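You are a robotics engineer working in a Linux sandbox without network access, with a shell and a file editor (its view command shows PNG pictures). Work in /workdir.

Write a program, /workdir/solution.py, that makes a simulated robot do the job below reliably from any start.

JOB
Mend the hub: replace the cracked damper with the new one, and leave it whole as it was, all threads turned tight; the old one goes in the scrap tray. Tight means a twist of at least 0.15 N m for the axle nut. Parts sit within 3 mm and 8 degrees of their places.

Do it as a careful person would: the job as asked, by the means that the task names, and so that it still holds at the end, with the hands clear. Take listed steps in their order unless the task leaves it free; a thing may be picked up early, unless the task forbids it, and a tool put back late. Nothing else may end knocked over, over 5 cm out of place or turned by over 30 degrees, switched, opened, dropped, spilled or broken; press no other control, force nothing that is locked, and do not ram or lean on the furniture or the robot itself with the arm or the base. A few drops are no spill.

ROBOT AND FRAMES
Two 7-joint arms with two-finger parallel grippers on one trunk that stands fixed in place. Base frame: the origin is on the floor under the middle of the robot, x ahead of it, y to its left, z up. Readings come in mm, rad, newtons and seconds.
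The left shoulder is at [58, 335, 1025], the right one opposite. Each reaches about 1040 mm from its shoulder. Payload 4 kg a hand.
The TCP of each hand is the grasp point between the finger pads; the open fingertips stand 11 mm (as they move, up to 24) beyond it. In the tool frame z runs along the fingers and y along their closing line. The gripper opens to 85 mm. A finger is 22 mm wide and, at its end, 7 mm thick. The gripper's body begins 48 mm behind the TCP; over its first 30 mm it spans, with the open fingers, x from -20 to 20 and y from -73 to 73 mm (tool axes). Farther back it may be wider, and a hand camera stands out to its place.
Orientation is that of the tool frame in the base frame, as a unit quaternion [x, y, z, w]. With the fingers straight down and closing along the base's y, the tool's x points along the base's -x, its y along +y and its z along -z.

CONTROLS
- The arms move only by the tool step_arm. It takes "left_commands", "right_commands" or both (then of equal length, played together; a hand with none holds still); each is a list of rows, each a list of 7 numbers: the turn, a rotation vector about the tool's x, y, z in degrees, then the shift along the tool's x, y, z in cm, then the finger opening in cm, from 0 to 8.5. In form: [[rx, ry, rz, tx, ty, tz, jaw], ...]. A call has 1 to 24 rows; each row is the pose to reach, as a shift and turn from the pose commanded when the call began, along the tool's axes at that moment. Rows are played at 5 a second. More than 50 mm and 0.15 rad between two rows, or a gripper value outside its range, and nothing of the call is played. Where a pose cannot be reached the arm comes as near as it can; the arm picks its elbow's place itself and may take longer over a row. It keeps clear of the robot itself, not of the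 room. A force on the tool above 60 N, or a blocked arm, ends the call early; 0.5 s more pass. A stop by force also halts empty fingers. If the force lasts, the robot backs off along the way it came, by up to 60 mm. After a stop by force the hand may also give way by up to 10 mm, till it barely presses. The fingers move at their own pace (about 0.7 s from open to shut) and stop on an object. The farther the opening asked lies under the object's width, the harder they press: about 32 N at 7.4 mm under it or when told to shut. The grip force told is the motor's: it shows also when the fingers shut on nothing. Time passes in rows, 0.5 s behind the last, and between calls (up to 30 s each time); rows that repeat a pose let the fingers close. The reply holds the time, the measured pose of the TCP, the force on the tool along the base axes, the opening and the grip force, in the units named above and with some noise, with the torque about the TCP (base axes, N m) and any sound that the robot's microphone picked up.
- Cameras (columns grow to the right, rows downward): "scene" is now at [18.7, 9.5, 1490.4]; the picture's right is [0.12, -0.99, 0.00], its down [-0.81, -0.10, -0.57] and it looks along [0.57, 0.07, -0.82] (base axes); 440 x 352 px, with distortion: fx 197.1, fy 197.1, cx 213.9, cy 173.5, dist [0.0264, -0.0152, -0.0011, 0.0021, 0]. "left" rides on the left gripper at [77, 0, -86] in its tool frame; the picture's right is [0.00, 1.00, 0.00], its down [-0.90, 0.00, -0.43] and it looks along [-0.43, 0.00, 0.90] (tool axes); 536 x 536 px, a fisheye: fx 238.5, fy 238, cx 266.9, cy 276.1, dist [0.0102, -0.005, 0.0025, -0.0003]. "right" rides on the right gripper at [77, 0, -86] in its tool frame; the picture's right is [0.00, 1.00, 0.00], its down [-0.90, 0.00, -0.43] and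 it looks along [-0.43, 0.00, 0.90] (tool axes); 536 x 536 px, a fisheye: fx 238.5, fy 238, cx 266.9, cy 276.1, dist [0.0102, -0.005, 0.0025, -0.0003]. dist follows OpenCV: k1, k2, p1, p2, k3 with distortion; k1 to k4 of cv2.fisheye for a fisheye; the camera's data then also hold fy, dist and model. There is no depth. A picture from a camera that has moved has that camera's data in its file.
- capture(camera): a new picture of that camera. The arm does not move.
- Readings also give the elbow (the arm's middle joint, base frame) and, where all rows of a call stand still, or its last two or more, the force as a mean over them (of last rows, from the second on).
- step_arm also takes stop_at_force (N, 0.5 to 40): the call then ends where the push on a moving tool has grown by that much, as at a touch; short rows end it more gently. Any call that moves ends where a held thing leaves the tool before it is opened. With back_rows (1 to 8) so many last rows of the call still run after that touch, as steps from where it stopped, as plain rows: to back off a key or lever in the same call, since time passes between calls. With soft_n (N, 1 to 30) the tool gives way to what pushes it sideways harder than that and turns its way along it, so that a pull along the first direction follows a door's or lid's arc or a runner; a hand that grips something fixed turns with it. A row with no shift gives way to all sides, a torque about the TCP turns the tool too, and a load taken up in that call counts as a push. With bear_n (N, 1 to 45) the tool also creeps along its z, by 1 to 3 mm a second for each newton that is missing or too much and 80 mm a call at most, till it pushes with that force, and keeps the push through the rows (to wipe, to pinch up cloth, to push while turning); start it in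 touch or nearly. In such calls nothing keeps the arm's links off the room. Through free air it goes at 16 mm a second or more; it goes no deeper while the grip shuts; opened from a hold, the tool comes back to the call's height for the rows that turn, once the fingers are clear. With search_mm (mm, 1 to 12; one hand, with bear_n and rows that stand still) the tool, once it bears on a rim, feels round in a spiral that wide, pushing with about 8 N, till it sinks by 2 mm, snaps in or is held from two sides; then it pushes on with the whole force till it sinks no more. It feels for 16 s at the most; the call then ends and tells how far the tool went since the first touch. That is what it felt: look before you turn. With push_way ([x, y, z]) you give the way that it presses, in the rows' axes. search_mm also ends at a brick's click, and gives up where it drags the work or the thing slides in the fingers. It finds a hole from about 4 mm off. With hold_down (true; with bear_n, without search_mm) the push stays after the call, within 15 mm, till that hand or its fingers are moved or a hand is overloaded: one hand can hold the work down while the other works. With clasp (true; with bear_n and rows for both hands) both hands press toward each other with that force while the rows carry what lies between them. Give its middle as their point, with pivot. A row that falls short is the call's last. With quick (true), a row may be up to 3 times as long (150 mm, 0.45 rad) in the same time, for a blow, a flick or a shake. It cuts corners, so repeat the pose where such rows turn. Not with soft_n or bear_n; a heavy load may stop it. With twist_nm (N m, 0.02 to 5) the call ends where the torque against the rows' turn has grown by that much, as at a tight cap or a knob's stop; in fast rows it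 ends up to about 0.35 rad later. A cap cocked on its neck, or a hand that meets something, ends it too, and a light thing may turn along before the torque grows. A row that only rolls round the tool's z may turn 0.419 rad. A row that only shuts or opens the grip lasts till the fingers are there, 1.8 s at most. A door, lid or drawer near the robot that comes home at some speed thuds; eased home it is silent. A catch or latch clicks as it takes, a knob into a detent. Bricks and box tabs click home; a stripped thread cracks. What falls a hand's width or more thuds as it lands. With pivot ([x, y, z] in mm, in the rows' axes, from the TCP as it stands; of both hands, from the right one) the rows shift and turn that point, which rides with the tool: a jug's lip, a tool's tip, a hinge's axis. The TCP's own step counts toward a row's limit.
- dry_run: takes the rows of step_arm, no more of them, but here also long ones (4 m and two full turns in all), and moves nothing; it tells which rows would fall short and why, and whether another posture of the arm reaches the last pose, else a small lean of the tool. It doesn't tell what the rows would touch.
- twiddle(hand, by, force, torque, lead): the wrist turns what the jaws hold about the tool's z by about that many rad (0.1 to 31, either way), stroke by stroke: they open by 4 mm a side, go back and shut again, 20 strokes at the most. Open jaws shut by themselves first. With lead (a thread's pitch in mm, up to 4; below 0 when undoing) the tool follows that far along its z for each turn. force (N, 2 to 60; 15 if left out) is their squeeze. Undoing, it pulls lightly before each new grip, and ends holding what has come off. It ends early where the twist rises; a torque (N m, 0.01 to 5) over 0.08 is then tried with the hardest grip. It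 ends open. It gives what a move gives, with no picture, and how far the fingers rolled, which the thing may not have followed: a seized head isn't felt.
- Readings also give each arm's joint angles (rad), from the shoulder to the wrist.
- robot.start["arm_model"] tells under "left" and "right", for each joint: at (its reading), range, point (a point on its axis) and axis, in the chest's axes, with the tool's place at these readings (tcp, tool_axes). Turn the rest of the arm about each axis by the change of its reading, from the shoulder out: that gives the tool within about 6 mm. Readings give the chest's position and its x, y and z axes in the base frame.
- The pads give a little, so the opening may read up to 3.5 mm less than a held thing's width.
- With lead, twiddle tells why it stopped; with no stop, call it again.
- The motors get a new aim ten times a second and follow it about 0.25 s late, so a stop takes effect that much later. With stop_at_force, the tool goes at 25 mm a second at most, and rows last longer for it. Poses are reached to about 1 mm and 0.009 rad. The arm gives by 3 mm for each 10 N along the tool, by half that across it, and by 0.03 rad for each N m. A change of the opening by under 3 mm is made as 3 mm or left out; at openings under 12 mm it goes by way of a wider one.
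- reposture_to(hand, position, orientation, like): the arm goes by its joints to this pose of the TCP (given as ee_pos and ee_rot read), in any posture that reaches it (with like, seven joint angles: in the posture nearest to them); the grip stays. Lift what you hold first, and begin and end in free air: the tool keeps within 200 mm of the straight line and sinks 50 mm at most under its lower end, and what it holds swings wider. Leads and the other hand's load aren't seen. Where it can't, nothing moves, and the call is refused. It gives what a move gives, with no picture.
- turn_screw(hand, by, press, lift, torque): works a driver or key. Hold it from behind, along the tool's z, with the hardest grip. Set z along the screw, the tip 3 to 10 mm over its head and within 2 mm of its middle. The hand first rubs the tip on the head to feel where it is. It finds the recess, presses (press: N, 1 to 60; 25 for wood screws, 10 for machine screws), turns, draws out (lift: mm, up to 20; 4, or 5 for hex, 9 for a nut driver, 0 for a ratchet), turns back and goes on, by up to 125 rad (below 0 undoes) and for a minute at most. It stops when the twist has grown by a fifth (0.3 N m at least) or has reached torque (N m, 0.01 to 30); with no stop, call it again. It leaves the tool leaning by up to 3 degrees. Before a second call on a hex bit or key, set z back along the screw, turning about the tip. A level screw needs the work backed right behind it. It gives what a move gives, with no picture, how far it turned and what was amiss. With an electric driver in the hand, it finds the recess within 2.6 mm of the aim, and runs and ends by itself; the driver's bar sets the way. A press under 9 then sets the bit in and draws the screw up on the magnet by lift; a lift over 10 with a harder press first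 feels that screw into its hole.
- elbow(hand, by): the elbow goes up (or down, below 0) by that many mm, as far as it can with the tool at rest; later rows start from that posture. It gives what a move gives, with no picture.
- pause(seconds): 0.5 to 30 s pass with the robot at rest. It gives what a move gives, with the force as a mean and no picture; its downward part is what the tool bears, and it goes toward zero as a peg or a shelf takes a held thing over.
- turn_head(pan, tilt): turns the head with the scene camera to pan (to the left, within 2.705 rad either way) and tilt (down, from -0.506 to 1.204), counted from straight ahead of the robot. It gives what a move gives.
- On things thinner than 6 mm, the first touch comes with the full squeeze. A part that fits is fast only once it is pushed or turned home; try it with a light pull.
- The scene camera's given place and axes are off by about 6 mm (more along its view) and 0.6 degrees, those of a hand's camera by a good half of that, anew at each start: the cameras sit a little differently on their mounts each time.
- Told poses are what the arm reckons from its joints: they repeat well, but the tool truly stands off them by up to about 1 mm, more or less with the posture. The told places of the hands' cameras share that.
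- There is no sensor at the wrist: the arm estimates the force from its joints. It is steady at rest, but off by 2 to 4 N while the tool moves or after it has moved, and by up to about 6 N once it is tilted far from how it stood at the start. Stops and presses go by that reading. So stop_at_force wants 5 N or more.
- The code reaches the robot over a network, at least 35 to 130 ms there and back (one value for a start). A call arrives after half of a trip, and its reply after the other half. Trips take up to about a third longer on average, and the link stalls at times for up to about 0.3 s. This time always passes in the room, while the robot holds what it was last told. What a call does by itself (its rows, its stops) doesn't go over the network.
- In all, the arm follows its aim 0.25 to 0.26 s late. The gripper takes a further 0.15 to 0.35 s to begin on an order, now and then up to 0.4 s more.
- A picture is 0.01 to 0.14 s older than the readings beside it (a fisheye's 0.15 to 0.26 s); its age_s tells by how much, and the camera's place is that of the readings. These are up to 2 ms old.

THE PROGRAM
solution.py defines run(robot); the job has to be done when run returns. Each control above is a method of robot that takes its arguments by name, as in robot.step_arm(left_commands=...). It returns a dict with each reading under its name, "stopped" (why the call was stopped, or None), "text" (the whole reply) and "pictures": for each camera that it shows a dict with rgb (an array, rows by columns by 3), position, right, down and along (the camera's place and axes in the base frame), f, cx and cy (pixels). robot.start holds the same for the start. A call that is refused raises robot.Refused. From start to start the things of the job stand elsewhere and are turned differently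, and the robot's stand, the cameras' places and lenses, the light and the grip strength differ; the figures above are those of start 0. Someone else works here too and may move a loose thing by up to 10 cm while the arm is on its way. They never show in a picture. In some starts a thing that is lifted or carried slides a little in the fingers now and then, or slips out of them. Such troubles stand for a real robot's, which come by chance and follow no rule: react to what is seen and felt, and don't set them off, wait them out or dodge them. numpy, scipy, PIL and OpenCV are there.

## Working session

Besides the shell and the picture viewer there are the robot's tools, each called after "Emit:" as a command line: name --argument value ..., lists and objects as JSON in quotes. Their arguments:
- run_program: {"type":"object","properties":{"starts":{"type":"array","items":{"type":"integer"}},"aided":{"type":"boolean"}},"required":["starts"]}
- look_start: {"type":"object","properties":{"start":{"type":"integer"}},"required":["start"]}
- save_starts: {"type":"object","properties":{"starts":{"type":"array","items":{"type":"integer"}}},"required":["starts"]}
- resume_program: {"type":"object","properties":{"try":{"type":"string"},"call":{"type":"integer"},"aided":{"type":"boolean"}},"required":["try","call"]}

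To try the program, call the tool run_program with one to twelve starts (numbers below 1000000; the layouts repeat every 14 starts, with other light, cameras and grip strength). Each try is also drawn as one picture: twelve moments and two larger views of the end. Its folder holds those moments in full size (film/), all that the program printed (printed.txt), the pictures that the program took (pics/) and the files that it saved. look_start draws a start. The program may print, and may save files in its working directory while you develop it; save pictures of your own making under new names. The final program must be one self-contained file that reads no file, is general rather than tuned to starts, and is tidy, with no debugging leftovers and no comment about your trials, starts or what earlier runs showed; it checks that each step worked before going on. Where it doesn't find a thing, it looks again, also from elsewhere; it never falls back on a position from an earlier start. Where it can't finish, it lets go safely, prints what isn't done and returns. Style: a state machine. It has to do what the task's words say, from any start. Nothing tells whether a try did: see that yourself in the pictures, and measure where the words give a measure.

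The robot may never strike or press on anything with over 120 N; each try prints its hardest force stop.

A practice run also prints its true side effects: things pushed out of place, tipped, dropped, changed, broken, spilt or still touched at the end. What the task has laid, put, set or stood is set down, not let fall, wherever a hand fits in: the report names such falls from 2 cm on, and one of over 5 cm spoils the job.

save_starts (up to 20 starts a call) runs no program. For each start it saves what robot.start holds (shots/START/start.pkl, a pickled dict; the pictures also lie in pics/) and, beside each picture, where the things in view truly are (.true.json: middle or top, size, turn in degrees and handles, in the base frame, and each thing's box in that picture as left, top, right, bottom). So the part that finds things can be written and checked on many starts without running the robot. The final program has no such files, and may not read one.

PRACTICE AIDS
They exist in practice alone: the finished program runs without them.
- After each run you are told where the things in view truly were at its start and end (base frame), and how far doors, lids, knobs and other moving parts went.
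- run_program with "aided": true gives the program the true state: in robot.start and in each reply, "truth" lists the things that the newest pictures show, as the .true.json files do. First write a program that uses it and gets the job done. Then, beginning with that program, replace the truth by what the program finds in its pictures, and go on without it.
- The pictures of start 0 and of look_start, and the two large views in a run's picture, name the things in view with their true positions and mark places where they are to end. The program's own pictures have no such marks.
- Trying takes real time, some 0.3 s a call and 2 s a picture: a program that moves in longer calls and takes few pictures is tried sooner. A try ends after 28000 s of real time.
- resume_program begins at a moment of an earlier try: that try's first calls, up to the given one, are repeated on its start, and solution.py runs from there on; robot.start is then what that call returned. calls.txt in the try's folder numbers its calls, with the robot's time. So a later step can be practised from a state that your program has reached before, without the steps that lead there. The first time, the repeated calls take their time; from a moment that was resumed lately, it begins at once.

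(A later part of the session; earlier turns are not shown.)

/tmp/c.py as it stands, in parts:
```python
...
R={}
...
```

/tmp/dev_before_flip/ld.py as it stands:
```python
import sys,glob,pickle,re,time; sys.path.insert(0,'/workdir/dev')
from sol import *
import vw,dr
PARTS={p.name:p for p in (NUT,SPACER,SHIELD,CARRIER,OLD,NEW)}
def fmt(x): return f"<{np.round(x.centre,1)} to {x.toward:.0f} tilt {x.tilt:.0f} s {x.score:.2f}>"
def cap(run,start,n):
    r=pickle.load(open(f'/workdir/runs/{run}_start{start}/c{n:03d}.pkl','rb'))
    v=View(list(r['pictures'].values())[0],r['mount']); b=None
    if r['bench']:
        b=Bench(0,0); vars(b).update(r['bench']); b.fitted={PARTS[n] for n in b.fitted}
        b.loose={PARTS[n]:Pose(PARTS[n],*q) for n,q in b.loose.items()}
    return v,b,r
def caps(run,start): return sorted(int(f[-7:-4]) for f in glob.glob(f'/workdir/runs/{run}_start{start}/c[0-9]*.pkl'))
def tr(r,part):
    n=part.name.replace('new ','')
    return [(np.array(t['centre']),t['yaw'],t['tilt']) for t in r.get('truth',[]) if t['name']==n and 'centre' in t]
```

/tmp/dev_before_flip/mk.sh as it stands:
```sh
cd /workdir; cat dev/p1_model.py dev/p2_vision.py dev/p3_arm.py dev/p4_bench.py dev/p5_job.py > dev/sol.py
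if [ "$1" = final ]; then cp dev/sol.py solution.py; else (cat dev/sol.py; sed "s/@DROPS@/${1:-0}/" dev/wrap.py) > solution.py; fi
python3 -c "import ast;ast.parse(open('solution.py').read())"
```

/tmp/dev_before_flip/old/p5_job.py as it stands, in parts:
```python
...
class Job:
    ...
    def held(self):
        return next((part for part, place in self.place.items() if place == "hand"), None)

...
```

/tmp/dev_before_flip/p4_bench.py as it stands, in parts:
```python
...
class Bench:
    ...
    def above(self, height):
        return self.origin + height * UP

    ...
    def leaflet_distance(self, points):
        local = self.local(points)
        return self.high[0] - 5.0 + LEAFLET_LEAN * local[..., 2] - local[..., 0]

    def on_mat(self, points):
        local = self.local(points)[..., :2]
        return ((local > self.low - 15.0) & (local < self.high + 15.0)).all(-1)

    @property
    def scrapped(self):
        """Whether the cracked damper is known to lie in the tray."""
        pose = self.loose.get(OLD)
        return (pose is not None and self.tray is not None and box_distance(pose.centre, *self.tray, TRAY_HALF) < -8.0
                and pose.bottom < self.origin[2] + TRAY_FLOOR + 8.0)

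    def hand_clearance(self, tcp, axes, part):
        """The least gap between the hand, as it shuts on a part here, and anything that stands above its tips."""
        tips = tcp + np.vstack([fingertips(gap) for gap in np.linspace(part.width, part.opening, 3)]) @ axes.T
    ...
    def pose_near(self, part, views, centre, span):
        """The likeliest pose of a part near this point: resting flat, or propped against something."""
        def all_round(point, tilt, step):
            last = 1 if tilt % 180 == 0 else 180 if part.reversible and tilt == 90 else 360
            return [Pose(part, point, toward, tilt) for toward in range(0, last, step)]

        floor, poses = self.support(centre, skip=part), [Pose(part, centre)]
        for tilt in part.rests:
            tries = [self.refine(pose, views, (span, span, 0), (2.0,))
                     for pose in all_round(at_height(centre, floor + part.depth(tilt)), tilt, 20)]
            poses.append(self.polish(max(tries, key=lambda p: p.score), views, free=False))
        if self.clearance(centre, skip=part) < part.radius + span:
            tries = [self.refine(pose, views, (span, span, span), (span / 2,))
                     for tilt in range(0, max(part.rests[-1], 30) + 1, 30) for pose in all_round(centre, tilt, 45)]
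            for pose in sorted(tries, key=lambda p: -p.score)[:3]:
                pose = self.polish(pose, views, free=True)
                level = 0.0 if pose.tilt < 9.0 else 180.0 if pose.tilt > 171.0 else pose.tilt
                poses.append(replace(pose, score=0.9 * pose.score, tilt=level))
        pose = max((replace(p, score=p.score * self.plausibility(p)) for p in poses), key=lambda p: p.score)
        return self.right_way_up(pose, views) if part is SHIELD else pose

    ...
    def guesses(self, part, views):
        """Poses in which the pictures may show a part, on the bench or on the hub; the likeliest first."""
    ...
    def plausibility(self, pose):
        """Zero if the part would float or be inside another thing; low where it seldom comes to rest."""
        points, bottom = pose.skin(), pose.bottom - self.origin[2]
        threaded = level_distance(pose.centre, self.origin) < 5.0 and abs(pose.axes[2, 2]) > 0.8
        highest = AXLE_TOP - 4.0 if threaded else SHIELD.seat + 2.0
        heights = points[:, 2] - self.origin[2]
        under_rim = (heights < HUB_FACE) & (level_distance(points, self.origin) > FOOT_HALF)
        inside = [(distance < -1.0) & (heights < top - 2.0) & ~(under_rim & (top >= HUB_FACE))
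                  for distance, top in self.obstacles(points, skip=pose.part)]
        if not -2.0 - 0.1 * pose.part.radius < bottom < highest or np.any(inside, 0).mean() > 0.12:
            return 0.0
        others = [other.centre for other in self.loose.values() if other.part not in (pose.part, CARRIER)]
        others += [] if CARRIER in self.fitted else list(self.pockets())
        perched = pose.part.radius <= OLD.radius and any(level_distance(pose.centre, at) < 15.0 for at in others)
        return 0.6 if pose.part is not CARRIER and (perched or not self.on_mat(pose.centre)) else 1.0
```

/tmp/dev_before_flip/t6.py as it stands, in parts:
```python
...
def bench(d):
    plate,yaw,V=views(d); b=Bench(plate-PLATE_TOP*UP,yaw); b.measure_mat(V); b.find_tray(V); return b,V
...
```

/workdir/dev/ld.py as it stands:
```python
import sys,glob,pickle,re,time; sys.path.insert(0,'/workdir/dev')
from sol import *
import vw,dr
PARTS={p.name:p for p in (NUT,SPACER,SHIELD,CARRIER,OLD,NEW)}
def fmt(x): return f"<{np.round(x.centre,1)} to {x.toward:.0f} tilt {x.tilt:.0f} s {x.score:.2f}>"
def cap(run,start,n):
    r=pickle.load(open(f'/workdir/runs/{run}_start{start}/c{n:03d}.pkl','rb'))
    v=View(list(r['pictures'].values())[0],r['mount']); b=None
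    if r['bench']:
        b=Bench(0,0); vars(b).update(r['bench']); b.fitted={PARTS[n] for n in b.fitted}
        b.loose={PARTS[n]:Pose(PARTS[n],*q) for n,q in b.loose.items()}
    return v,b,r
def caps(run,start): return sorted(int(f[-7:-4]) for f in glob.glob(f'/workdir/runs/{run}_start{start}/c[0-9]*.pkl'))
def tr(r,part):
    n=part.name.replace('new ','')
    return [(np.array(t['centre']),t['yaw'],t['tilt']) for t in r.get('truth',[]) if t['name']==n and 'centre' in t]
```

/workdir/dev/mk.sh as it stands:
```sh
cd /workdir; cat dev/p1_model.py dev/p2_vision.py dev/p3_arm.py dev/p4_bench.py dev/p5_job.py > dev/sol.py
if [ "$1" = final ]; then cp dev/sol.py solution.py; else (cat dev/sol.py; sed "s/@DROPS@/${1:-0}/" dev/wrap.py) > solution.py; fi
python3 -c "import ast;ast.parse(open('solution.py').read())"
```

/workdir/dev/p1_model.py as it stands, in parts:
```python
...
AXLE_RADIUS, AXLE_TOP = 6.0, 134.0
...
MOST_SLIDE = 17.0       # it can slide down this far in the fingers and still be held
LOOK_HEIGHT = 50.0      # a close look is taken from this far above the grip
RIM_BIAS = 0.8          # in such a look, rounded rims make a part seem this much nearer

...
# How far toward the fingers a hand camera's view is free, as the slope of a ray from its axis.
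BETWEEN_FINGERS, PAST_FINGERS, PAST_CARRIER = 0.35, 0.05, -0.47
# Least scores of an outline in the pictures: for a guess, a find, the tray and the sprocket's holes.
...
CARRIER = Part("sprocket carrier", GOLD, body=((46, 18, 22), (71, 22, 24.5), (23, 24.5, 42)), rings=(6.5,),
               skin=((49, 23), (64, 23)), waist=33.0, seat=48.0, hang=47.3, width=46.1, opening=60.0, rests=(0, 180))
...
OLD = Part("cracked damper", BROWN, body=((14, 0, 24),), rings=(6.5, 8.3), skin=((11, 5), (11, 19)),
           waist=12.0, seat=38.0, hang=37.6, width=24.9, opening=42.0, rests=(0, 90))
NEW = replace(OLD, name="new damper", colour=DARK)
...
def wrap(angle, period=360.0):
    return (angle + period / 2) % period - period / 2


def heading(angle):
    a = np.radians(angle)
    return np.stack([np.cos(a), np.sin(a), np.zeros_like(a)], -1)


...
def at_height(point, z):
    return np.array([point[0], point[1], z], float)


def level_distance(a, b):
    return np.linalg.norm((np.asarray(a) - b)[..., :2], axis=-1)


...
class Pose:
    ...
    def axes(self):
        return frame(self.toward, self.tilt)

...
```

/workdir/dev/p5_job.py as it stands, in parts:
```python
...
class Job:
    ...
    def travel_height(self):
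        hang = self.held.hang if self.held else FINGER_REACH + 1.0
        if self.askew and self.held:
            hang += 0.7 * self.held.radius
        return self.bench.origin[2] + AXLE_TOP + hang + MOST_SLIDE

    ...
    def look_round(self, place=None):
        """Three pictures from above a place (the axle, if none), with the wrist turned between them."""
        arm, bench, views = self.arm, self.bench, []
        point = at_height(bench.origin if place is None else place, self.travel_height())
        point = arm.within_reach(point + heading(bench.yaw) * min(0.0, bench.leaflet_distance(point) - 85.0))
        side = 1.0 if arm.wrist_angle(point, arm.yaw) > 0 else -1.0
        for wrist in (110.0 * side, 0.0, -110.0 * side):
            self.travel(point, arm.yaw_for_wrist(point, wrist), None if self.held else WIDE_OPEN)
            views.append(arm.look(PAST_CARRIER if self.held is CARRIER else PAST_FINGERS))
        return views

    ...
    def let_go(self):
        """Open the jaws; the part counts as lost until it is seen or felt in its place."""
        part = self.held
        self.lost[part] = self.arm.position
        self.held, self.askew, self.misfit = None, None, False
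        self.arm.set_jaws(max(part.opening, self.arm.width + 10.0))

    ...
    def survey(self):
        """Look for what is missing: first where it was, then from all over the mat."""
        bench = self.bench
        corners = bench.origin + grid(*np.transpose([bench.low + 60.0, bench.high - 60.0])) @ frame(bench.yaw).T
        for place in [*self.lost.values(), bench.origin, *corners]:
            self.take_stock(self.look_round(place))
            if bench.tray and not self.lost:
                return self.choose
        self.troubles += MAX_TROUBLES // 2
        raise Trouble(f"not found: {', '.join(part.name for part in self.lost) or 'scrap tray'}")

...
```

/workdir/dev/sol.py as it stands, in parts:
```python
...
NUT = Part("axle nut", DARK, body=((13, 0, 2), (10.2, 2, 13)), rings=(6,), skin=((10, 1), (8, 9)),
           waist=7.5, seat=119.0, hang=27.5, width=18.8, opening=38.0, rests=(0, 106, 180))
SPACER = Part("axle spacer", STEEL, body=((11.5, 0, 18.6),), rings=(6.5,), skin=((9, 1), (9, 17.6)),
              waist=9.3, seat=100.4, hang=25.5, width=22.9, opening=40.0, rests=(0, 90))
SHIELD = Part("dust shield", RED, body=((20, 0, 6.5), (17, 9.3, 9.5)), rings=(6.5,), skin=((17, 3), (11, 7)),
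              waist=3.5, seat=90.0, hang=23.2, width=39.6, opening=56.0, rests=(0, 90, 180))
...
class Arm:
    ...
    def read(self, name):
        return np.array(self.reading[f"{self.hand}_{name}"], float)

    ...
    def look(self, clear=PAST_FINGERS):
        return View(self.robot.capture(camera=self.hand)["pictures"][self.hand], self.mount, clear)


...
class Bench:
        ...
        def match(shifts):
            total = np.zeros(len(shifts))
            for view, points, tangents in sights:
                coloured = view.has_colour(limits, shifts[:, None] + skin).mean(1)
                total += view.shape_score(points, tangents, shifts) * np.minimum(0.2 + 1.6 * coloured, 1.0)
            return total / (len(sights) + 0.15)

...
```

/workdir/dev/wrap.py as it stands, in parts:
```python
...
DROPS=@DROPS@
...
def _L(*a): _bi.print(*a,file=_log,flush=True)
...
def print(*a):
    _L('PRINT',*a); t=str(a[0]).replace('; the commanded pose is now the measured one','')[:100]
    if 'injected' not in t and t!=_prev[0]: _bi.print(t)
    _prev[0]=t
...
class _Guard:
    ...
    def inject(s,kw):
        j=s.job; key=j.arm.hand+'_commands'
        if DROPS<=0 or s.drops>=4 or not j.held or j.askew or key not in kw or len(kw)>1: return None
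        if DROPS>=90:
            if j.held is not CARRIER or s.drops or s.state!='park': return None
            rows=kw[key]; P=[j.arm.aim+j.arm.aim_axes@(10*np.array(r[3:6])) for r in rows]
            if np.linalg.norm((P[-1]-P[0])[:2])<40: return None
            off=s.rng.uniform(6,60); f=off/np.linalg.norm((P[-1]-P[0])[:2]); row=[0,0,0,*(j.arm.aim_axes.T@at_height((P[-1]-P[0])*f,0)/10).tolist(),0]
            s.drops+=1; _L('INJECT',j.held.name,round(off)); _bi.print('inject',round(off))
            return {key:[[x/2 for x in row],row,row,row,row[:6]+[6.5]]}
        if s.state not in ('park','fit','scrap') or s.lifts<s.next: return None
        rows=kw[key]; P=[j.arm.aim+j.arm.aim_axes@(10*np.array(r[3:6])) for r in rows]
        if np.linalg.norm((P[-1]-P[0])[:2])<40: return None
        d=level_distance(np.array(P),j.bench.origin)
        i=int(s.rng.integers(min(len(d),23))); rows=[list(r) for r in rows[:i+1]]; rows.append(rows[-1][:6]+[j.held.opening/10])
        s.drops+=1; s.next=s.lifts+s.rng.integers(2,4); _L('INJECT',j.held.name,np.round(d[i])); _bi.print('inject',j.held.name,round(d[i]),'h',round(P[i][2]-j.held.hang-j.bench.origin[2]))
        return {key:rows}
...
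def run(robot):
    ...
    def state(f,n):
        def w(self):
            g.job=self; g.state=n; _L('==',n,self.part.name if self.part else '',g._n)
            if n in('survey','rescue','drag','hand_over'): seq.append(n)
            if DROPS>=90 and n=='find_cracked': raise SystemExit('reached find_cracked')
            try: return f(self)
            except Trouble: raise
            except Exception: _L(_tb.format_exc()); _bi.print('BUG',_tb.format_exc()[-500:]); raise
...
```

```bash
cd /workdir && python3 - <<'E'
def sub(f,a,b):
    s=open(f).read(); assert s.count(a)==1,(f,a,s.count(a)); open(f,'w').write(s.replace(a,b))
sub('dev/p1_model.py','BETWEEN_FINGERS, PAST_FINGERS, PAST_CARRIER = 0.35, 0.05, -0.47','BETWEEN_FINGERS, PAST_FINGERS, PAST_LOAD, PAST_CARRIER = 0.35, 0.14, 0.05, -0.47')
sub('dev/p1_model.py','''LOOK_HEIGHT = 50.0      # a close look is taken from this far above the grip
''','''SEARCH_HEIGHT = 100.0   # a look round is taken from at least this far above the place
LOOK_HEIGHT = 50.0      # a close look is taken from this far above the grip
''')
sub('dev/p5_job.py','''        point = at_height(bench.origin if place is None else place, self.travel_height())
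''','''        place = bench.origin if place is None else place
        point = at_height(place, max(place[2] + SEARCH_HEIGHT, self.travel_height()))
''')
sub('dev/p5_job.py','''arm.look(PAST_CARRIER if self.held is CARRIER else PAST_FINGERS))''','''arm.look({None: PAST_FINGERS, CARRIER: PAST_CARRIER}.get(self.held, PAST_LOAD)))''')
sub('dev/p5_job.py','''        self.lost[part] = self.arm.position
''','''        self.lost[part] = at_height(self.arm.position, self.bench.origin[2])
''')
sub('dev/p5_job.py','''        """Look for what is missing: first where it was, then from all over the mat."""''','''        """Look for what is missing: first where it was, then at the axle's tip, then from all over the mat."""''')
sub('dev/p5_job.py','''[*self.lost.values(), bench.origin, *corners]''','''[*self.lost.values(), bench.above(AXLE_TOP), bench.origin, *corners]''')
sub('dev/p4_bench.py','''        threaded = level_distance(pose.centre, self.origin) < 5.0 and abs(pose.axes[2, 2]) > 0.8
''','''        threaded = level_distance(pose.centre, self.origin) < 4.0 + 0.1 * pose.part.radius and abs(pose.axes[2, 2]) > 0.8
''')
sub('dev/wrap.py','''        if DROPS>=90:
''','''        if DROPS>=91:
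            rows=kw[key]; P=np.array([j.arm.aim+j.arm.aim_axes@(10*np.array(r[3:6])) for r in rows]); o=j.bench.origin
            if s.state not in('park','fit') or j.held in(OLD,NEW) or level_distance(np.vstack([P,j.arm.aim]),o).max()>6 or s.drops>=3: return None
            lo=min(P[-1][2],j.arm.aim[2]); hi=max(P[-1][2],j.arm.aim[2])
            if hi-lo<3 and s.state=='park' or s.rng.random()>(0.7 if j.held is CARRIER else 0.4) or j.held.name+s.state in s.__dict__.setdefault('done',[]): return None
            s.done.append(j.held.name+s.state)
            free=o[2]+AXLE_TOP+j.held.hang-(18 if j.held is CARRIER else 0)
            z=s.rng.uniform(min(max(lo,free-8),hi),hi); off=s.rng.uniform(0,3.5)*heading(s.rng.uniform(0,360))*(z>free+1)
            up=at_height(j.arm.aim,z)-j.arm.aim; R=lambda d,w=0:[0,0,0,*(j.arm.aim_axes.T@d/10).tolist(),w]
            s.drops+=1; _L('INJECT',j.held.name,z-free,off); _bi.print('inject',s.state,j.held.name,'over',round(z-free),'off',round(np.linalg.norm(off),1))
            return {key:[R(up*k/8) for k in range(1,9)]+[R(up+off)]*2+[R(up+off,j.held.width/10+0.8)]}
        if DROPS>=90:
''')
sub('dev/wrap.py',"if DROPS>=90 and n=='find_cracked'","if DROPS==90 and n=='find_cracked'")
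E
awk 'length>120{print FILENAME": "FNR": "length}' dev/p*.py; sh dev/mk.sh && echo built
```

```text
dev/p4_bench.py: 298: 121
built
```

Emit:
run_program --starts '[174]' --aided true

```text
start 174: the program ran to its end; ended at 851 s after 250 calls; force stops 0; side effects: none; picture: runs/046_start174/film.png
truly, at the start (base frame, mm): damper middle [518.0, -68.0, 752.0], turned -170.0 degrees; sprocket carrier middle [663.0, -48.0, 809.0], turned -45.0 degrees; dust shield middle [663.0, -48.0, 835.0], turned -45.0 degrees; axle spacer middle [663.0, -48.0, 850.0], turned -45.0 degrees; axle nut middle [663.0, -48.0, 866.0], turned -45.0 degrees; scrap tray top [579.0, 50.0, 744.0], turned -171.0 degrees; scrap tray middle [579.0, 50.0, 753.0], turned -171.0 degrees
truly, at the end (base frame, mm): damper middle [630.0, -47.0, 790.0], turned 146.0 degrees; sprocket carrier middle [663.0, -47.0, 809.0], turned -44.0 degrees; dust shield middle [663.0, -47.0, 835.0], turned -45.0 degrees; axle spacer middle [663.0, -47.0, 850.0], turned -45.0 degrees; axle nut middle [663.0, -48.0, 866.0], turned -74.0 degrees; cracked damper middle [581.0, 53.0, 756.0], turned 55.0 degrees; scrap tray top [581.0, 51.0, 744.0], turned -171.0 degrees
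park: stopped in row 8 (right hand): the held thing left the tool
The hub is mended.
calls 250 real 437 surveys 1 rescues 0 drags 0 flips 0
```

```bash
cd /workdir && python3 - <<'E'
def sub(f,a,b):
    s=open(f).read(); assert s.count(a)==1,(f,a,s.count(a)); open(f,'w').write(s.replace(a,b))
sub('dev/p4_bench.py','''        threaded = level_distance(pose.centre, self.origin) < 4.0 + 0.1 * pose.part.radius and abs(pose.axes[2, 2]) > 0.8
''','''        play = 4.0 + 0.1 * pose.part.radius
        threaded = level_distance(pose.centre, self.origin) < play and abs(pose.axes[2, 2]) > 0.8
''')
sub('dev/p4_bench.py','''        if not -2.0 - 0.1 * pose.part.radius < bottom < highest''','''        if not 2.0 - play < bottom < highest''')
E
sh dev/mk.sh 91 && echo built
```

```text
built
```

Emit:
run_program --starts '[0,1,3,5,6,7,11,12]' --aided true

```text
start 0: the program ran to its end; ended at 888 s after 267 calls; force stops 0; side effects: none; picture: runs/047_start0/film.png
truly, at the start (base frame, mm): damper middle [526.0, 91.0, 752.0], turned -132.0 degrees; sprocket carrier middle [627.0, -12.0, 809.0], turned -45.0 degrees; dust shield middle [627.0, -12.0, 835.0], turned -45.0 degrees; axle spacer middle [627.0, -12.0, 850.0], turned -45.0 degrees; axle nut middle [627.0, -12.0, 866.0], turned -45.0 degrees; scrap tray top [497.0, -68.0, 744.0], turned 79.0 degrees; scrap tray middle [497.0, -68.0, 753.0], turned 79.0 degrees
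truly, at the end (base frame, mm): damper middle [594.0, -12.0, 790.0], turned -177.0 degrees; damper middle [627.0, -45.0, 790.0], turned -45.0 degrees; sprocket carrier middle [627.0, -12.0, 809.0], turned -45.0 degrees; dust shield middle [628.0, -12.0, 835.0], turned -45.0 degrees; axle spacer middle [627.0, -12.0, 850.0], turned -46.0 degrees; axle nut middle [627.0, -12.0, 866.0], turned -74.0 degrees; cracked damper middle [500.0, -67.0, 756.0], turned -56.0 degrees; scrap tray top [498.0, -68.0, 744.0], turned 79.0 degrees
inject park sprocket carrier over 23 off 0.6
inject fit axle spacer over 17 off 0.9
The hub is mended.
calls 267 real 502 surveys 2 rescues 0 drags 0 flips 0

start 1: the program ran to its end; ended at 1205 s after 402 calls; force stops 0; side effects: none; picture: runs/047_start1/film.png
truly, at the start (base frame, mm): damper middle [558.0, 145.0, 752.0], turned -80.0 degrees; sprocket carrier middle [663.0, 23.0, 809.0], turned -45.0 degrees; dust shield middle [663.0, 23.0, 835.0], turned -45.0 degrees; axle nut middle [663.0, 23.0, 866.0], turned -45.0 degrees; scrap tray top [513.0, -18.0, 744.0], turned 65.0 degrees; scrap tray middle [513.0, -18.0, 753.0], turned 65.0 degrees
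truly, at the end (base frame, mm): sprocket carrier middle [663.0, 23.0, 809.0], turned -46.0 degrees; dust shield middle [663.0, 23.0, 835.0], turned -101.0 degrees; axle spacer middle [662.0, 23.0, 850.0], turned -45.0 degrees; axle nut middle [663.0, 23.0, 866.0], turned -84.0 degrees; cracked damper middle [514.0, -20.0, 756.0], turned -68.0 degrees; scrap tray top [514.0, -20.0, 744.0], turned 65.0 degrees
inject park dust shield over -4 off 0.0
inject fit sprocket carrier over 21 off 1.3
inject fit dust shield over 16 off 1.1
The hub is mended.
calls 402 real 715 surveys 7 rescues 4 drags 0 flips 0

start 3: the program ran to its end; ended at 1137 s after 363 calls; force stops 0; side effects: none; picture: runs/047_start3/film.png
truly, at the start (base frame, mm): damper middle [689.0, 7.0, 752.0], turned -107.0 degrees; sprocket carrier middle [663.0, 165.0, 809.0], turned -45.0 degrees; dust shield middle [663.0, 165.0, 835.0], turned -45.0 degrees; axle spacer middle [663.0, 165.0, 850.0], turned -45.0 degrees; axle nut middle [663.0, 165.0, 866.0], turned -45.0 degrees; scrap tray top [533.0, 93.0, 744.0], turned -5.0 degrees; scrap tray middle [533.0, 93.0, 753.0], turned -5.0 degrees
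truly, at the end (base frame, mm): sprocket carrier middle [662.0, 165.0, 809.0], turned -45.0 degrees; dust shield middle [663.0, 164.0, 835.0], turned -45.0 degrees; axle spacer middle [663.0, 165.0, 850.0], turned -49.0 degrees; axle nut middle [663.0, 165.0, 866.0], turned -93.0 degrees; cracked damper middle [535.0, 95.0, 756.0], turned -139.0 degrees; scrap tray top [534.0, 93.0, 744.0], turned -5.0 degrees
inject park axle spacer over 8 off 1.4
inject fit axle nut over 17 off 0.0
The hub is mended.
calls 363 real 662 surveys 5 rescues 3 drags 0 flips 0

start 5: the program ran to its end; ended at 1117 s after 367 calls; force stops 0; side effects: none; picture: runs/047_start5/film.png
truly, at the start (base frame, mm): damper middle [520.0, -24.0, 752.0], turned 35.0 degrees; sprocket carrier middle [627.0, -83.0, 809.0], turned -45.0 degrees; dust shield middle [627.0, -83.0, 835.0], turned -45.0 degrees; axle nut middle [627.0, -83.0, 866.0], turned -45.0 degrees; scrap tray top [690.0, -221.0, 744.0], turned -127.0 degrees
truly, at the end (base frame, mm): damper middle [594.0, -83.0, 790.0], turned 19.0 degrees; sprocket carrier middle [627.0, -82.0, 809.0], turned -45.0 degrees; dust shield middle [628.0, -83.0, 835.0], turned 110.0 degrees; axle spacer middle [628.0, -83.0, 850.0], turned -41.0 degrees; axle nut middle [627.0, -83.0, 866.0], turned -73.0 degrees; cracked damper middle [693.0, -219.0, 756.0], turned -82.0 degrees; scrap tray top [692.0, -221.0, 744.0], turned -127.0 degrees
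inject park axle spacer over 12 off 0.8
inject park dust shield over 12 off 2.4
inject fit dust shield over 17 off 3.5
The hub is mended.
calls 367 real 664 surveys 6 rescues 3 drags 0 flips 0

start 6: the program ran to its end; ended at 1378 s after 480 calls; force stops 0; side effects: none; picture: runs/047_start6/film.png
truly, at the start (base frame, mm): damper middle [518.0, -68.0, 752.0], turned -170.0 degrees; sprocket carrier middle [663.0, -48.0, 809.0], turned -45.0 degrees; dust shield middle [663.0, -48.0, 835.0], turned -45.0 degrees; axle spacer middle [663.0, -48.0, 850.0], turned -45.0 degrees; axle nut middle [663.0, -48.0, 866.0], turned -45.0 degrees; scrap tray top [579.0, 50.0, 744.0], turned -171.0 degrees; scrap tray middle [579.0, 50.0, 753.0], turned -171.0 degrees; leaflet middle [808.0, 98.0, 873.0], turned -45.0 degrees
truly, at the end (base frame, mm): damper middle [629.0, -48.0, 790.0], turned 144.0 degrees; sprocket carrier middle [662.0, -48.0, 809.0], turned -45.0 degrees; dust shield middle [663.0, -47.0, 835.0], turned -63.0 degrees; axle spacer middle [663.0, -47.0, 850.0], turned -60.0 degrees; axle nut middle [663.0, -48.0, 866.0], turned 136.0 degrees; cracked damper middle [582.0, 52.0, 756.0], turned 53.0 degrees; scrap tray top [581.0, 51.0, 744.0], turned -171.0 degrees
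inject fit sprocket carrier over 28 off 2.3
inject fit dust shield over 16 off 0.9
inject fit axle nut over 17 off 1.2
The hub is mended.
calls 480 real 854 surveys 8 rescues 5 drags 0 flips 0

start 7: the program ran to its end; ended at 843 s after 274 calls; force stops 0; side effects: none; picture: runs/047_start7/film.png
truly, at the start (base frame, mm): damper middle [576.0, -25.0, 752.0], turned -105.0 degrees; sprocket carrier middle [698.0, -83.0, 809.0], turned -45.0 degrees; dust shield middle [698.0, -83.0, 835.0], turned -45.0 degrees; axle spacer middle [698.0, -83.0, 850.0], turned -45.0 degrees; axle nut middle [698.0, -83.0, 866.0], turned -45.0 degrees; scrap tray top [615.0, -217.0, 744.0], turned -4.0 degrees; scrap tray middle [615.0, -217.0, 753.0], turned -4.0 degrees
truly, at the end (base frame, mm): damper middle [731.0, -83.0, 790.0], turned -45.0 degrees; damper middle [698.0, -50.0, 790.0], turned -45.0 degrees; damper middle [576.0, -25.0, 752.0], turned -105.0 degrees; damper middle [698.0, -116.0, 790.0], turned -45.0 degrees; sprocket carrier middle [804.0, -31.0, 787.0], turned -105.0 degrees; dust shield middle [666.0, -319.0, 745.0], turned -26.0 degrees; axle spacer middle [729.0, -210.0, 749.0], turned -135.0 degrees; axle nut middle [616.0, 31.0, 747.0], turned 0.0 degrees; cracked damper middle [665.0, -83.0, 790.0], turned -45.0 degrees; scrap tray top [616.0, -217.0, 744.0], turned -5.0 degrees
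park: stopped in row 5 (right hand): the held thing left the tool
stand_up: the dust shield met something above the mat
inject park sprocket carrier over 33 off 1.3
take_by_pins: the upturned carrier does not show
Not done: the new damper is not fitted; the sprocket carrier is not fitted; the dust shield is not f
calls 274 real 522 surveys 10 rescues 2 drags 0 flips 0

start 11: the program ran to its end; ended at 1265 s after 439 calls; force stops 0; side effects: none; picture: runs/047_start11/film.png
truly, at the start (base frame, mm): damper middle [468.0, 411.0, 752.0], turned 50.0 degrees; sprocket carrier middle [452.0, 585.0, 809.0], turned 0.0 degrees; dust shield middle [452.0, 585.0, 835.0], turned 0.0 degrees; axle spacer middle [452.0, 585.0, 850.0], turned 0.0 degrees; axle nut middle [452.0, 585.0, 866.0], turned 0.0 degrees; scrap tray top [326.0, 495.0, 744.0], turned 15.0 degrees; scrap tray middle [326.0, 495.0, 753.0], turned 15.0 degrees; leaflet middle [473.0, 794.0, 873.0], turned 0.0 degrees
truly, at the end (base frame, mm): damper middle [429.0, 561.0, 790.0], turned 35.0 degrees; damper middle [475.0, 562.0, 790.0], turned 0.0 degrees; sprocket carrier middle [452.0, 585.0, 809.0], turned -180.0 degrees; dust shield middle [452.0, 585.0, 835.0], turned -100.0 degrees; axle spacer middle [452.0, 585.0, 850.0], turned -83.0 degrees; axle nut middle [452.0, 585.0, 866.0], turned 91.0 degrees; cracked damper middle [329.0, 494.0, 756.0], turned 59.0 degrees; scrap tray top [326.0, 495.0, 744.0], turned 15.0 degrees; scrap tray middle [326.0, 495.0, 753.0], turned 15.0 degrees
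inject park axle spacer over 5 off 2.6
inject park dust shield over 14 off 1.7
inject fit sprocket carrier over 27 off 0.2
The hub is mended.
calls 439 real 784 surveys 8 rescues 3 drags 0 flips 1

start 12: the program ran to its end; ended at 1173 s after 409 calls; force stops 0; side effects: none; picture: runs/047_start12/film.png
truly, at the start (base frame, mm): damper middle [504.0, -54.0, 752.0], turned 29.0 degrees; sprocket carrier middle [592.0, 94.0, 809.0], turned -45.0 degrees; dust shield middle [592.0, 94.0, 835.0], turned -45.0 degrees; axle spacer middle [592.0, 94.0, 850.0], turned -45.0 degrees; axle nut middle [592.0, 94.0, 866.0], turned -45.0 degrees; scrap tray top [423.0, 50.0, 744.0], turned 26.0 degrees; scrap tray middle [423.0, 50.0, 753.0], turned 26.0 degrees
truly, at the end (base frame, mm): sprocket carrier middle [592.0, 94.0, 809.0], turned -45.0 degrees; dust shield middle [592.0, 94.0, 835.0], turned -51.0 degrees; axle spacer middle [592.0, 94.0, 850.0], turned -60.0 degrees; axle nut middle [592.0, 94.0, 866.0], turned 107.0 degrees; cracked damper middle [425.0, 54.0, 756.0], turned -109.0 degrees; scrap tray top [424.0, 50.0, 744.0], turned 26.0 degrees
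inject park axle spacer over -4 off 0.0
inject fit sprocket carrier over 24 off 1.2
inject fit dust shield over 16 off 0.1
rescue: the jaws did not shut on the dust shield
The hub is mended.
calls 409 real 691 surveys 7 rescues 4 drags 0 flips 0
```

```bash
cd /workdir && for s in 0 1 3 5 6 7 11 12; do echo "== $s"; grep -E "INJECT|\. note|PRINT|^== (rescue|drag|take_by)" runs/047_start$s/log.txt | awk '/INJECT/{p=7} p>0{print; p--}' | sed 's/ -> None.*//; s/   \. note//' | cut -c1-90; done 2>&1 | head -150
```

```text
== 0
INJECT sprocket carrier 23.284340156473718 [ 0.0333307 -0.6000612  0.       ]
PRINT park: the held thing left the tool (injected)
 (<sprocket carrier [627.5 -11.6 818.9] to 0 tilt 0 s 0.33>)
 (<sprocket carrier [627.3 -12.1 818.9] to 45 tilt 0 s 0.66>)
 (<sprocket carrier [ 610.5 -187.9  772.9] to 45 tilt 0 s 0.73>)
 (<cracked damper [500.  -65.9 755.9] to 0 tilt 0 s 0.30>)
 (<new damper [526.4  91.4 751.9] to 0 tilt 0 s 0.47>)
INJECT axle spacer 16.774609735283548 [0.71327479 0.60276753 0.        ]
PRINT fit: the held thing left the tool (injected)
 (<axle spacer [628.  -11.1 848.7] to 0 tilt 0 s 0.44>)
 (<axle spacer [627.9 -11.9 848.7] to 0 tilt 0 s 0.39>)
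 (<axle nut [ 696.  -116.2  747.4] to 0 tilt 0 s 0.27>)
PRINT The hub is mended.
== 1
INJECT dust shield -4.317566228689202 [ 0. -0.  0.]
PRINT park: the held thing left the tool (injected)
 (<dust shield [662.1  23.1 835.5] to 0 tilt 180 s 0.47>)
== rescue dust shield 76
 (<dust shield [443.5  44.2 745.5] to 0 tilt 180 s 0.54>)
== rescue dust shield 105
 (<dust shield [439.3  48.8 743. ] to 180 tilt 0 s 0.56>)
INJECT sprocket carrier 20.83785878775518 [ 0.76134754 -1.02567322  0.        ]
PRINT fit: the held thing left the tool (injected)
 (<sprocket carrier [662.1  23.6 817.5] to -90 tilt 0 s 0.32>)
 (<sprocket carrier [661.9  23.1 817.5] to 45 tilt 0 s 0.46>)
 (<dust shield [439.1  48.1 743. ] to 0 tilt 0 s 0.49>)
INJECT dust shield 16.098389036471417 [1.04477315 0.33854081 0.        ]
PRINT fit: the held thing left the tool (injected)
 (<dust shield [662.1  22.6 835.5] to 0 tilt 180 s 0.47>)
== rescue dust shield 270
 (<dust shield [ 583.2 -144.7  745.5] to 0 tilt 180 s 0.56>)
== rescue dust shield 299
 (<dust shield [ 590.  -138.8  743. ] to 180 tilt 0 s 0.56>)
== 3
INJECT axle spacer 8.268056557379055 [ 1.26611467 -0.56551694  0.        ]
PRINT park: the held thing left the tool (injected)
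 (<axle spacer [661.4 165.  849.2] to 0 tilt 0 s 0.43>)
 (<axle spacer [660.9 165.6 849.2] to 0 tilt 0 s 0.33>)
 (<axle spacer [610.2 280.9 749.7] to 0 tilt 0 s 0.47>)
 (<dust shield [422.  157.5 743.9] to 0 tilt 0 s 0.33>)
 (<sprocket carrier [511.5 237.  773.4] to 45 tilt 0 s 0.58>)
INJECT axle nut 16.532610613198585 [-0.00208393  0.00785222  0.        ]
PRINT fit: the held thing left the tool (injected)
 (<axle nut [661.9 165.  864.9] to 0 tilt 180 s 0.46>)
== rescue axle nut 247
 (<axle nut [611.9 -15.3 745.9] to 0 tilt 180 s 0.39>)
== rescue axle nut 275
 (<axle nut [6.355e+02 2.000e-01 7.517e+02] to 34 tilt 106 s 0.41>)
== 5
INJECT axle spacer 11.715615366758811 [0.17481706 0.73534563 0.        ]
PRINT park: the held thing left the tool (injected)
 (<axle spacer [628.8 -84.2 847.6] to 0 tilt 0 s 0.47>)
 (<axle spacer [628.  -84.5 847.6] to 0 tilt 0 s 0.54>)
 (<axle spacer [564.7  30.2 749.1] to 0 tilt 0 s 0.40>)
INJECT dust shield 12.225574812885156 [ 2.27189801 -0.605021    0.        ]
PRINT park: the held thing left the tool (injected)
 (<dust shield [ 793.7 -154.   745.8] to 0 tilt 180 s 0.49>)
== rescue dust shield 98
 (<dust shield [ 526.4 -158.5  743.3] to 180 tilt 0 s 0.51>)
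 (<sprocket carrier [430.9 -90.9 772.8] to 45 tilt 0 s 0.70>)
 (<cracked damper [ 693.5 -219.8  755.8] to 0 tilt 0 s 0.30>)
INJECT dust shield 16.871253027486205 [3.21756754 1.37610227 0.        ]
PRINT fit: the held thing left the tool (injected)
 (<dust shield [739.1 -69.1 745.8] to 0 tilt 180 s 0.47>)
== rescue dust shield 238
 (<dust shield [ 466.1 -118.2  745.8] to 0 tilt 180 s 0.49>)
== rescue dust shield 267
 (<dust shield [ 463.  -104.6  743.3] to 180 tilt 0 s 0.50>)
== 6
INJECT sprocket carrier 27.501533374908945 [-2.24839835  0.6162711   0.        ]
PRINT fit: the held thing left the tool (injected)
 (<sprocket carrier [645.2  13.4 830.7] to 111 tilt 55 s 0.29>)
== rescue sprocket carrier 189
 (<sprocket carrier [ 638.5 -221.1  773.2] to 0 tilt 0 s 0.40>)
 (<sprocket carrier [ 638.3 -220.9  773.2] to 10 tilt 0 s 0.77>)
 (<dust shield [ 738.4 -160.3  743.7] to 0 tilt 0 s 0.32>)
INJECT dust shield 16.335634025982472 [-0.00255394 -0.90458924  0.        ]
PRINT fit: the held thing left the tool (injected)
 (<dust shield [662.7 -46.6 836.2] to 0 tilt 180 s 0.48>)
== rescue dust shield 268
 (<dust shield [ 632.9 -211.5  746.2] to 0 tilt 180 s 0.56>)
== rescue dust shield 298
 (<dust shield [ 625.1 -209.8  743.7] to 180 tilt 0 s 0.55>)
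INJECT axle nut 16.611111473018013 [-0.46169645  1.06181319  0.        ]
PRINT fit: the held thing left the tool (injected)
 (<axle nut [663.2 -46.6 864.7] to 0 tilt 180 s 0.48>)
== rescue axle nut 394
 (<axle nut [ 655.3 -212.8  751.5] to 260 tilt 106 s 0.46>)
== rescue axle nut 420
 (<axle nut [ 663.8 -193.   747.7] to 0 tilt 0 s 0.40>)
== 7
INJECT sprocket carrier 32.64013796750817 [0.37933237 1.2819983  0.        ]
PRINT park: the held thing left the tool (injected)
 (<sprocket carrier [806.5 -26.3 777.1] to 62 tilt 148 s 0.38>)
== take_by_pins sprocket carrier 166
PRINT take_by_pins: the upturned carrier does not show
 (<sprocket carrier [807.6 -25.9 775.6] to 62 tilt 144 s 0.37>)
== take_by_pins sprocket carrier 183
== 11
INJECT axle spacer 4.931319887018617 [ 2.45179052 -0.96848788  0.        ]
PRINT park: the held thing left the tool (injected)
 (<axle spacer [456.9 582.6 874.4] to -16 tilt 32 s 0.41>)
== rescue axle spacer 85
 (<axle spacer [459.9 463.2 749.2] to 0 tilt 0 s 0.43>)
INJECT dust shield 14.379461417801167 [-1.71447289  0.2748359   0.        ]
PRINT park: the held thing left the tool (injected)
 (<dust shield [452.4 584.1 832.4] to 0 tilt 180 s 0.37>)
== rescue dust shield 134
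 (<dust shield [567.4 520.4 745.9] to 0 tilt 180 s 0.46>)
== rescue dust shield 163
 (<dust shield [586.6 557.1 743.4] to 180 tilt 0 s 0.46>)
INJECT sprocket carrier 26.962608571894293 [ 0.15701899 -0.1773052   0.        ]
PRINT fit: the held thing left the tool (injected)
 (<sprocket carrier [725.3 602.2 748.9] to 0 tilt 180 s 0.31>)
== take_by_pins sprocket carrier 279
 (<sprocket carrier [570.5 438.  772.9] to 0 tilt 0 s 0.33>)
 (<sprocket carrier [569.4 438.7 772.9] to 0 tilt 0 s 0.69>)
 (<dust shield [573.1 490.5 743.4] to 180 tilt 0 s 0.46>)
== 12
INJECT axle spacer -3.7549023934706156 [-0. -0.  0.]
PRINT park: the held thing left the tool (injected)
 (<axle spacer [592.1  93.8 848.9] to 0 tilt 0 s 0.40>)
 (<axle spacer [592.3  94.2 848.9] to 0 tilt 0 s 0.32>)
 (<axle spacer [471.8 170.8 749.4] to 0 tilt 0 s 0.19>)
 (<dust shield [696.6   7.3 743.6] to 0 tilt 0 s 0.24>)
 (<sprocket carrier [608.2 -72.5 773.1] to 45 tilt 0 s 0.52>)
INJECT sprocket carrier 23.644374961167273 [0.9132445  0.74746297 0.        ]
PRINT fit: the held thing left the tool (injected)
 (<sprocket carrier [593.1 100.8 884.1] to 90 tilt 24 s 0.33>)
== rescue sprocket carrier 179
 (<sprocket carrier [568.7 -58.3 773.1] to 0 tilt 0 s 0.38>)
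 (<sprocket carrier [568.3 -58.1 773.1] to 1 tilt 0 s 0.52>)
 (<dust shield [696.4   7.  743.6] to 0 tilt 0 s 0.24>)
INJECT dust shield 16.056290143478122 [ 0.02461663 -0.05512517  0.        ]
PRINT fit: the held thing left the tool (injected)
 (<dust shield [592.6  92.8 836.1] to 0 tilt 180 s 0.45>)
== rescue dust shield 256
 (<dust shield [547.2 -58.4 746.1] to 0 tilt 180 s 0.49>)
== rescue dust shield 285
PRINT rescue: the jaws did not shut on the dust shield
```

```bash
cd /workdir && cat > /tmp/t.py <<'E'
import re,ast
for s in (1,3,5,6,11,12):
    L=open(f'runs/047_start{s}/log.txt').read().split('\n'); last=None;n=None
    for l in L:
        m=re.match(r'(\d+) capture (.*)',l)
        if m: last=ast.literal_eval(m[2]); n=m[1]
        m=re.match(r'   \. note \(<(dust shield|axle nut) (.*)>\)',l)
        if m and ('tilt 0' not in l or 'to 180' in l): print(s,n,m[1],m[2],'| true',[t[1:] for t in last if t[0]==m[1]])
    print(s,'END',[t for t in last if t[0] in('dust shield','axle nut','axle spacer')])
E
python3 /tmp/t.py
```

```text
1 76 dust shield [662.1  23.1 835.5] to 0 tilt 180 s 0.47 | true [([662.0, 23.0, 836.0], -45.0, 0)]
1 105 dust shield [443.5  44.2 745.5] to 0 tilt 180 s 0.54 | true [([444.0, 44.0, 745.0], 78.0, 180)]
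1 137 dust shield [439.3  48.8 743. ] to 180 tilt 0 s 0.56 | true [([440.0, 49.0, 745.0], -29.0, 0)]
1 270 dust shield [662.1  22.6 835.5] to 0 tilt 180 s 0.47 | true [([662.0, 23.0, 836.0], -109.0, 0)]
1 299 dust shield [ 583.2 -144.7  745.5] to 0 tilt 180 s 0.56 | true [([584.0, -144.0, 745.0], 144.0, 180)]
1 330 dust shield [ 590.  -138.8  743. ] to 180 tilt 0 s 0.56 | true [([590.0, -139.0, 745.0], -99.0, 0)]
1 END [('dust shield', [663.0, 23.0, 835.0], -101.0, 0), ('axle spacer', [662.0, 23.0, 850.0], -45.0, 0), ('axle nut', [663.0, 23.0, 866.0], -84.0, 0)]
3 247 axle nut [661.9 165.  864.9] to 0 tilt 180 s 0.46 | true [([663.0, 165.0, 873.0], 134.0, 0)]
3 275 axle nut [611.9 -15.3 745.9] to 0 tilt 180 s 0.39 | true [([612.0, -16.0, 746.0], 95.0, 180)]
3 304 axle nut [6.355e+02 2.000e-01 7.517e+02] to 34 tilt 106 s 0.41 | true [([636.0, -1.0, 751.0], -65.0, 106)]
3 END [('dust shield', [663.0, 164.0, 835.0], -45.0, 0), ('axle spacer', [663.0, 165.0, 850.0], -49.0, 0), ('axle nut', [663.0, 165.0, 866.0], -93.0, 0)]
5 98 dust shield [ 793.7 -154.   745.8] to 0 tilt 180 s 0.49 | true [([793.0, -154.0, 745.0], -50.0, 180)]
5 129 dust shield [ 526.4 -158.5  743.3] to 180 tilt 0 s 0.51 | true [([525.0, -158.0, 745.0], 84.0, 0)]
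5 238 dust shield [739.1 -69.1 745.8] to 0 tilt 180 s 0.47 | true [([739.0, -68.0, 745.0], -152.0, 180)]
5 267 dust shield [ 466.1 -118.2  745.8] to 0 tilt 180 s 0.49 | true [([465.0, -117.0, 745.0], -68.0, 180)]
5 296 dust shield [ 463.  -104.6  743.3] to 180 tilt 0 s 0.50 | true [([462.0, -104.0, 745.0], 95.0, 0)]
5 END [('dust shield', [628.0, -83.0, 835.0], 110.0, 0), ('axle spacer', [628.0, -83.0, 850.0], -41.0, 0), ('axle nut', [627.0, -83.0, 866.0], -73.0, 0)]
6 268 dust shield [662.7 -46.6 836.2] to 0 tilt 180 s 0.48 | true [([663.0, -47.0, 836.0], -68.0, 0)]
6 298 dust shield [ 632.9 -211.5  746.2] to 0 tilt 180 s 0.56 | true [([632.0, -212.0, 745.0], -130.0, 180)]
6 329 dust shield [ 625.1 -209.8  743.7] to 180 tilt 0 s 0.55 | true [([625.0, -210.0, 745.0], -78.0, 0)]
6 394 axle nut [663.2 -46.6 864.7] to 0 tilt 180 s 0.48 | true [([663.0, -48.0, 873.0], -44.0, 0)]
6 420 axle nut [ 655.3 -212.8  751.5] to 260 tilt 106 s 0.46 | true [([655.0, -212.0, 751.0], -20.0, 106)]
6 END [('dust shield', [663.0, -47.0, 835.0], -63.0, 0), ('axle spacer', [663.0, -47.0, 850.0], -60.0, 0), ('axle nut', [663.0, -48.0, 866.0], 136.0, 0)]
11 134 dust shield [452.4 584.1 832.4] to 0 tilt 180 s 0.37 | true [([451.0, 585.0, 836.0], 0.0, 0)]
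11 163 dust shield [567.4 520.4 745.9] to 0 tilt 180 s 0.46 | true [([566.0, 521.0, 745.0], -11.0, 180)]
11 194 dust shield [586.6 557.1 743.4] to 180 tilt 0 s 0.46 | true [([586.0, 557.0, 745.0], -175.0, 0)]
11 368 dust shield [573.1 490.5 743.4] to 180 tilt 0 s 0.46 | true [([572.0, 491.0, 745.0], -175.0, 0)]
11 END [('dust shield', [452.0, 585.0, 835.0], -100.0, 0), ('axle spacer', [452.0, 585.0, 850.0], -83.0, 0), ('axle nut', [452.0, 585.0, 866.0], 91.0, 0)]
12 256 dust shield [592.6  92.8 836.1] to 0 tilt 180 s 0.45 | true [([592.0, 94.0, 836.0], -45.0, 0)]
12 285 dust shield [547.2 -58.4 746.1] to 0 tilt 180 s 0.49 | true [([546.0, -58.0, 745.0], 78.0, 180)]
12 307 dust shield [ 575.6 -100.1  746.1] to 0 tilt 180 s 0.47 | true [([575.0, -100.0, 745.0], 78.0, 180)]
12 337 dust shield [537.7 -64.3 743.6] to 180 tilt 0 s 0.50 | true [([536.0, -64.0, 745.0], -37.0, 0)]
12 END [('dust shield', [592.0, 94.0, 835.0], -51.0, 0), ('axle spacer', [592.0, 94.0, 850.0], -60.0, 0), ('axle nut', [592.0, 94.0, 866.0], 107.0, 0)]
```

```bash
cd /workdir && python3 - <<'E'
def sub(f,a,b):
    s=open(f).read(); assert s.count(a)==1,(f,a,s.count(a)); open(f,'w').write(s.replace(a,b))
sub('dev/p4_bench.py','''        play = 4.0 + 0.1 * pose.part.radius
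        threaded = level_distance(pose.centre, self.origin) < play and abs(pose.axes[2, 2]) > 0.8
        highest = AXLE_TOP - 4.0 if threaded else SHIELD.seat + 2.0
''','''        if self.threaded(pose) and pose.tilt > 90.0:
            return 0.0
        highest = AXLE_TOP - 2.0 if self.threaded(pose) else SHIELD.seat + 2.0
''')
sub('dev/p4_bench.py','''        if not 2.0 - play < bottom < highest''','''        if not -2.0 - 0.1 * pose.part.radius < bottom < highest''')
sub('dev/p4_bench.py','''        """Zero if the part would float or be inside another thing; low where it seldom comes to rest."""''',
'''        """Zero if the part would float, be inside a thing or be upturned on the axle; low where it seldom rests."""''')
sub('dev/p4_bench.py','''    @property
    def scrapped(self):''','''    def threaded(self, pose):
        """Whether the axle runs through a part that lies so."""
        return level_distance(pose.centre, self.origin) < 4.0 + 0.1 * pose.part.radius and abs(pose.axes[2, 2]) > 0.8

    @property
    def scrapped(self):''')
sub('dev/p4_bench.py','''if part is SHIELD else pose''','''if part is SHIELD and not self.threaded(pose) else pose''')
E
awk 'length>120{print FILENAME": "FNR": "length}' dev/p*.py; sh dev/mk.sh 91; cat > /tmp/t.py <<'E'
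import sys; sys.path.insert(0,'/workdir/dev')
from ld import *
for s,n,part in((1,76,SHIELD),(1,270,SHIELD),(6,268,SHIELD),(11,134,SHIELD),(12,256,SHIELD),(3,247,NUT),(6,394,NUT),(11,85,SPACER),(12,179,CARRIER)):
    cs=[c for c in caps('047',s) if c<=n][-6:]
    got=[cap('047',s,c) for c in cs]; b=got[-1][1]
    g=b.guesses(part,[x[0] for x in got[:3]])
    print(s,n,part.name,tr(got[-1][2],part),[fmt(p) for p in g[:2]],'second',g and fmt(b.pose_near(part,[x[0] for x in got[3:]],g[0].centre,8.0)))
E
timeout 500 python3 /tmp/t.py
```

```text
1 76 dust shield [(array([662.,  23., 836.]), -45.0, 0)] ['<[662.1  23.1 833. ] to 0 tilt 0 s 0.36>', '<[936.9 -90.9 759.5] to 249 tilt 90 s 0.21>'] second <[661.6  23.1 833. ] to 0 tilt 0 s 0.36>
1 270 dust shield [(array([662.,  23., 836.]), -109.0, 0)] ['<[662.1  23.1 833. ] to 0 tilt 0 s 0.35>', '<[669.1  17.1 846. ] to 172 tilt 132 s 0.22>'] second <[662.1  22.6 833. ] to 0 tilt 0 s 0.37>
6 268 dust shield [(array([663., -47., 836.]), -68.0, 0)] ['<[663.2 -46.6 833.7] to 0 tilt 0 s 0.42>', '<[679.2 -48.6 850.2] to 303 tilt 90 s 0.26>'] second <[662.7 -46.6 833.7] to 0 tilt 0 s 0.42>
11 134 dust shield [(array([451., 585., 836.]), 0.0, 0)] ['<[451.9 584.1 833.4] to 0 tilt 0 s 0.32>', '<[725.1 699.2 759.9] to 46 tilt 90 s 0.20>'] second <[451.9 584.1 833.4] to 0 tilt 0 s 0.31>
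12 256 dust shield [(array([592.,  94., 836.]), -45.0, 0)] ['<[593.1  93.3 833.6] to 0 tilt 0 s 0.36>', '<[567.2 266.4 760.1] to 188 tilt 90 s 0.28>'] second <[593.1  92.3 833.6] to 0 tilt 0 s 0.36>
3 247 axle nut [(array([663., 165., 873.]), 134.0, 0)] ['<[623.4 181.  834.9] to 135 tilt 150 s 0.35>', '<[639.9 185.5 828.9] to 158 tilt 148 s 0.31>'] second <[631.4 172.5 824.2] to 183 tilt 106 s 0.17>
6 394 axle nut [(array([663., -48., 873.]), -44.0, 0)] ['<[662.7 -47.1 872.7] to 90 tilt 0 s 0.31>', '<[381.7 -38.5 751.5] to 266 tilt 106 s 0.26>'] second <[662.7 -47.1 872.7] to 135 tilt 0 s 0.39>
11 85 axle spacer [(array([457., 583., 877.]), 5.0, 33)] ['<[457.4 583.1 874.4] to -22 tilt 32 s 0.41>', '<[473.7 417.3 773.2] to 0 tilt 0 s 0.25>'] second <[456.9 582.6 874.4] to -16 tilt 32 s 0.41>
12 179 sprocket carrier [(array([592.,  96., 875.]), -48.0, 26)] ['<[593.1  99.3 883.1] to 85 tilt 30 s 0.32>'] second <[593.1 100.8 884.1] to 90 tilt 24 s 0.33>
```

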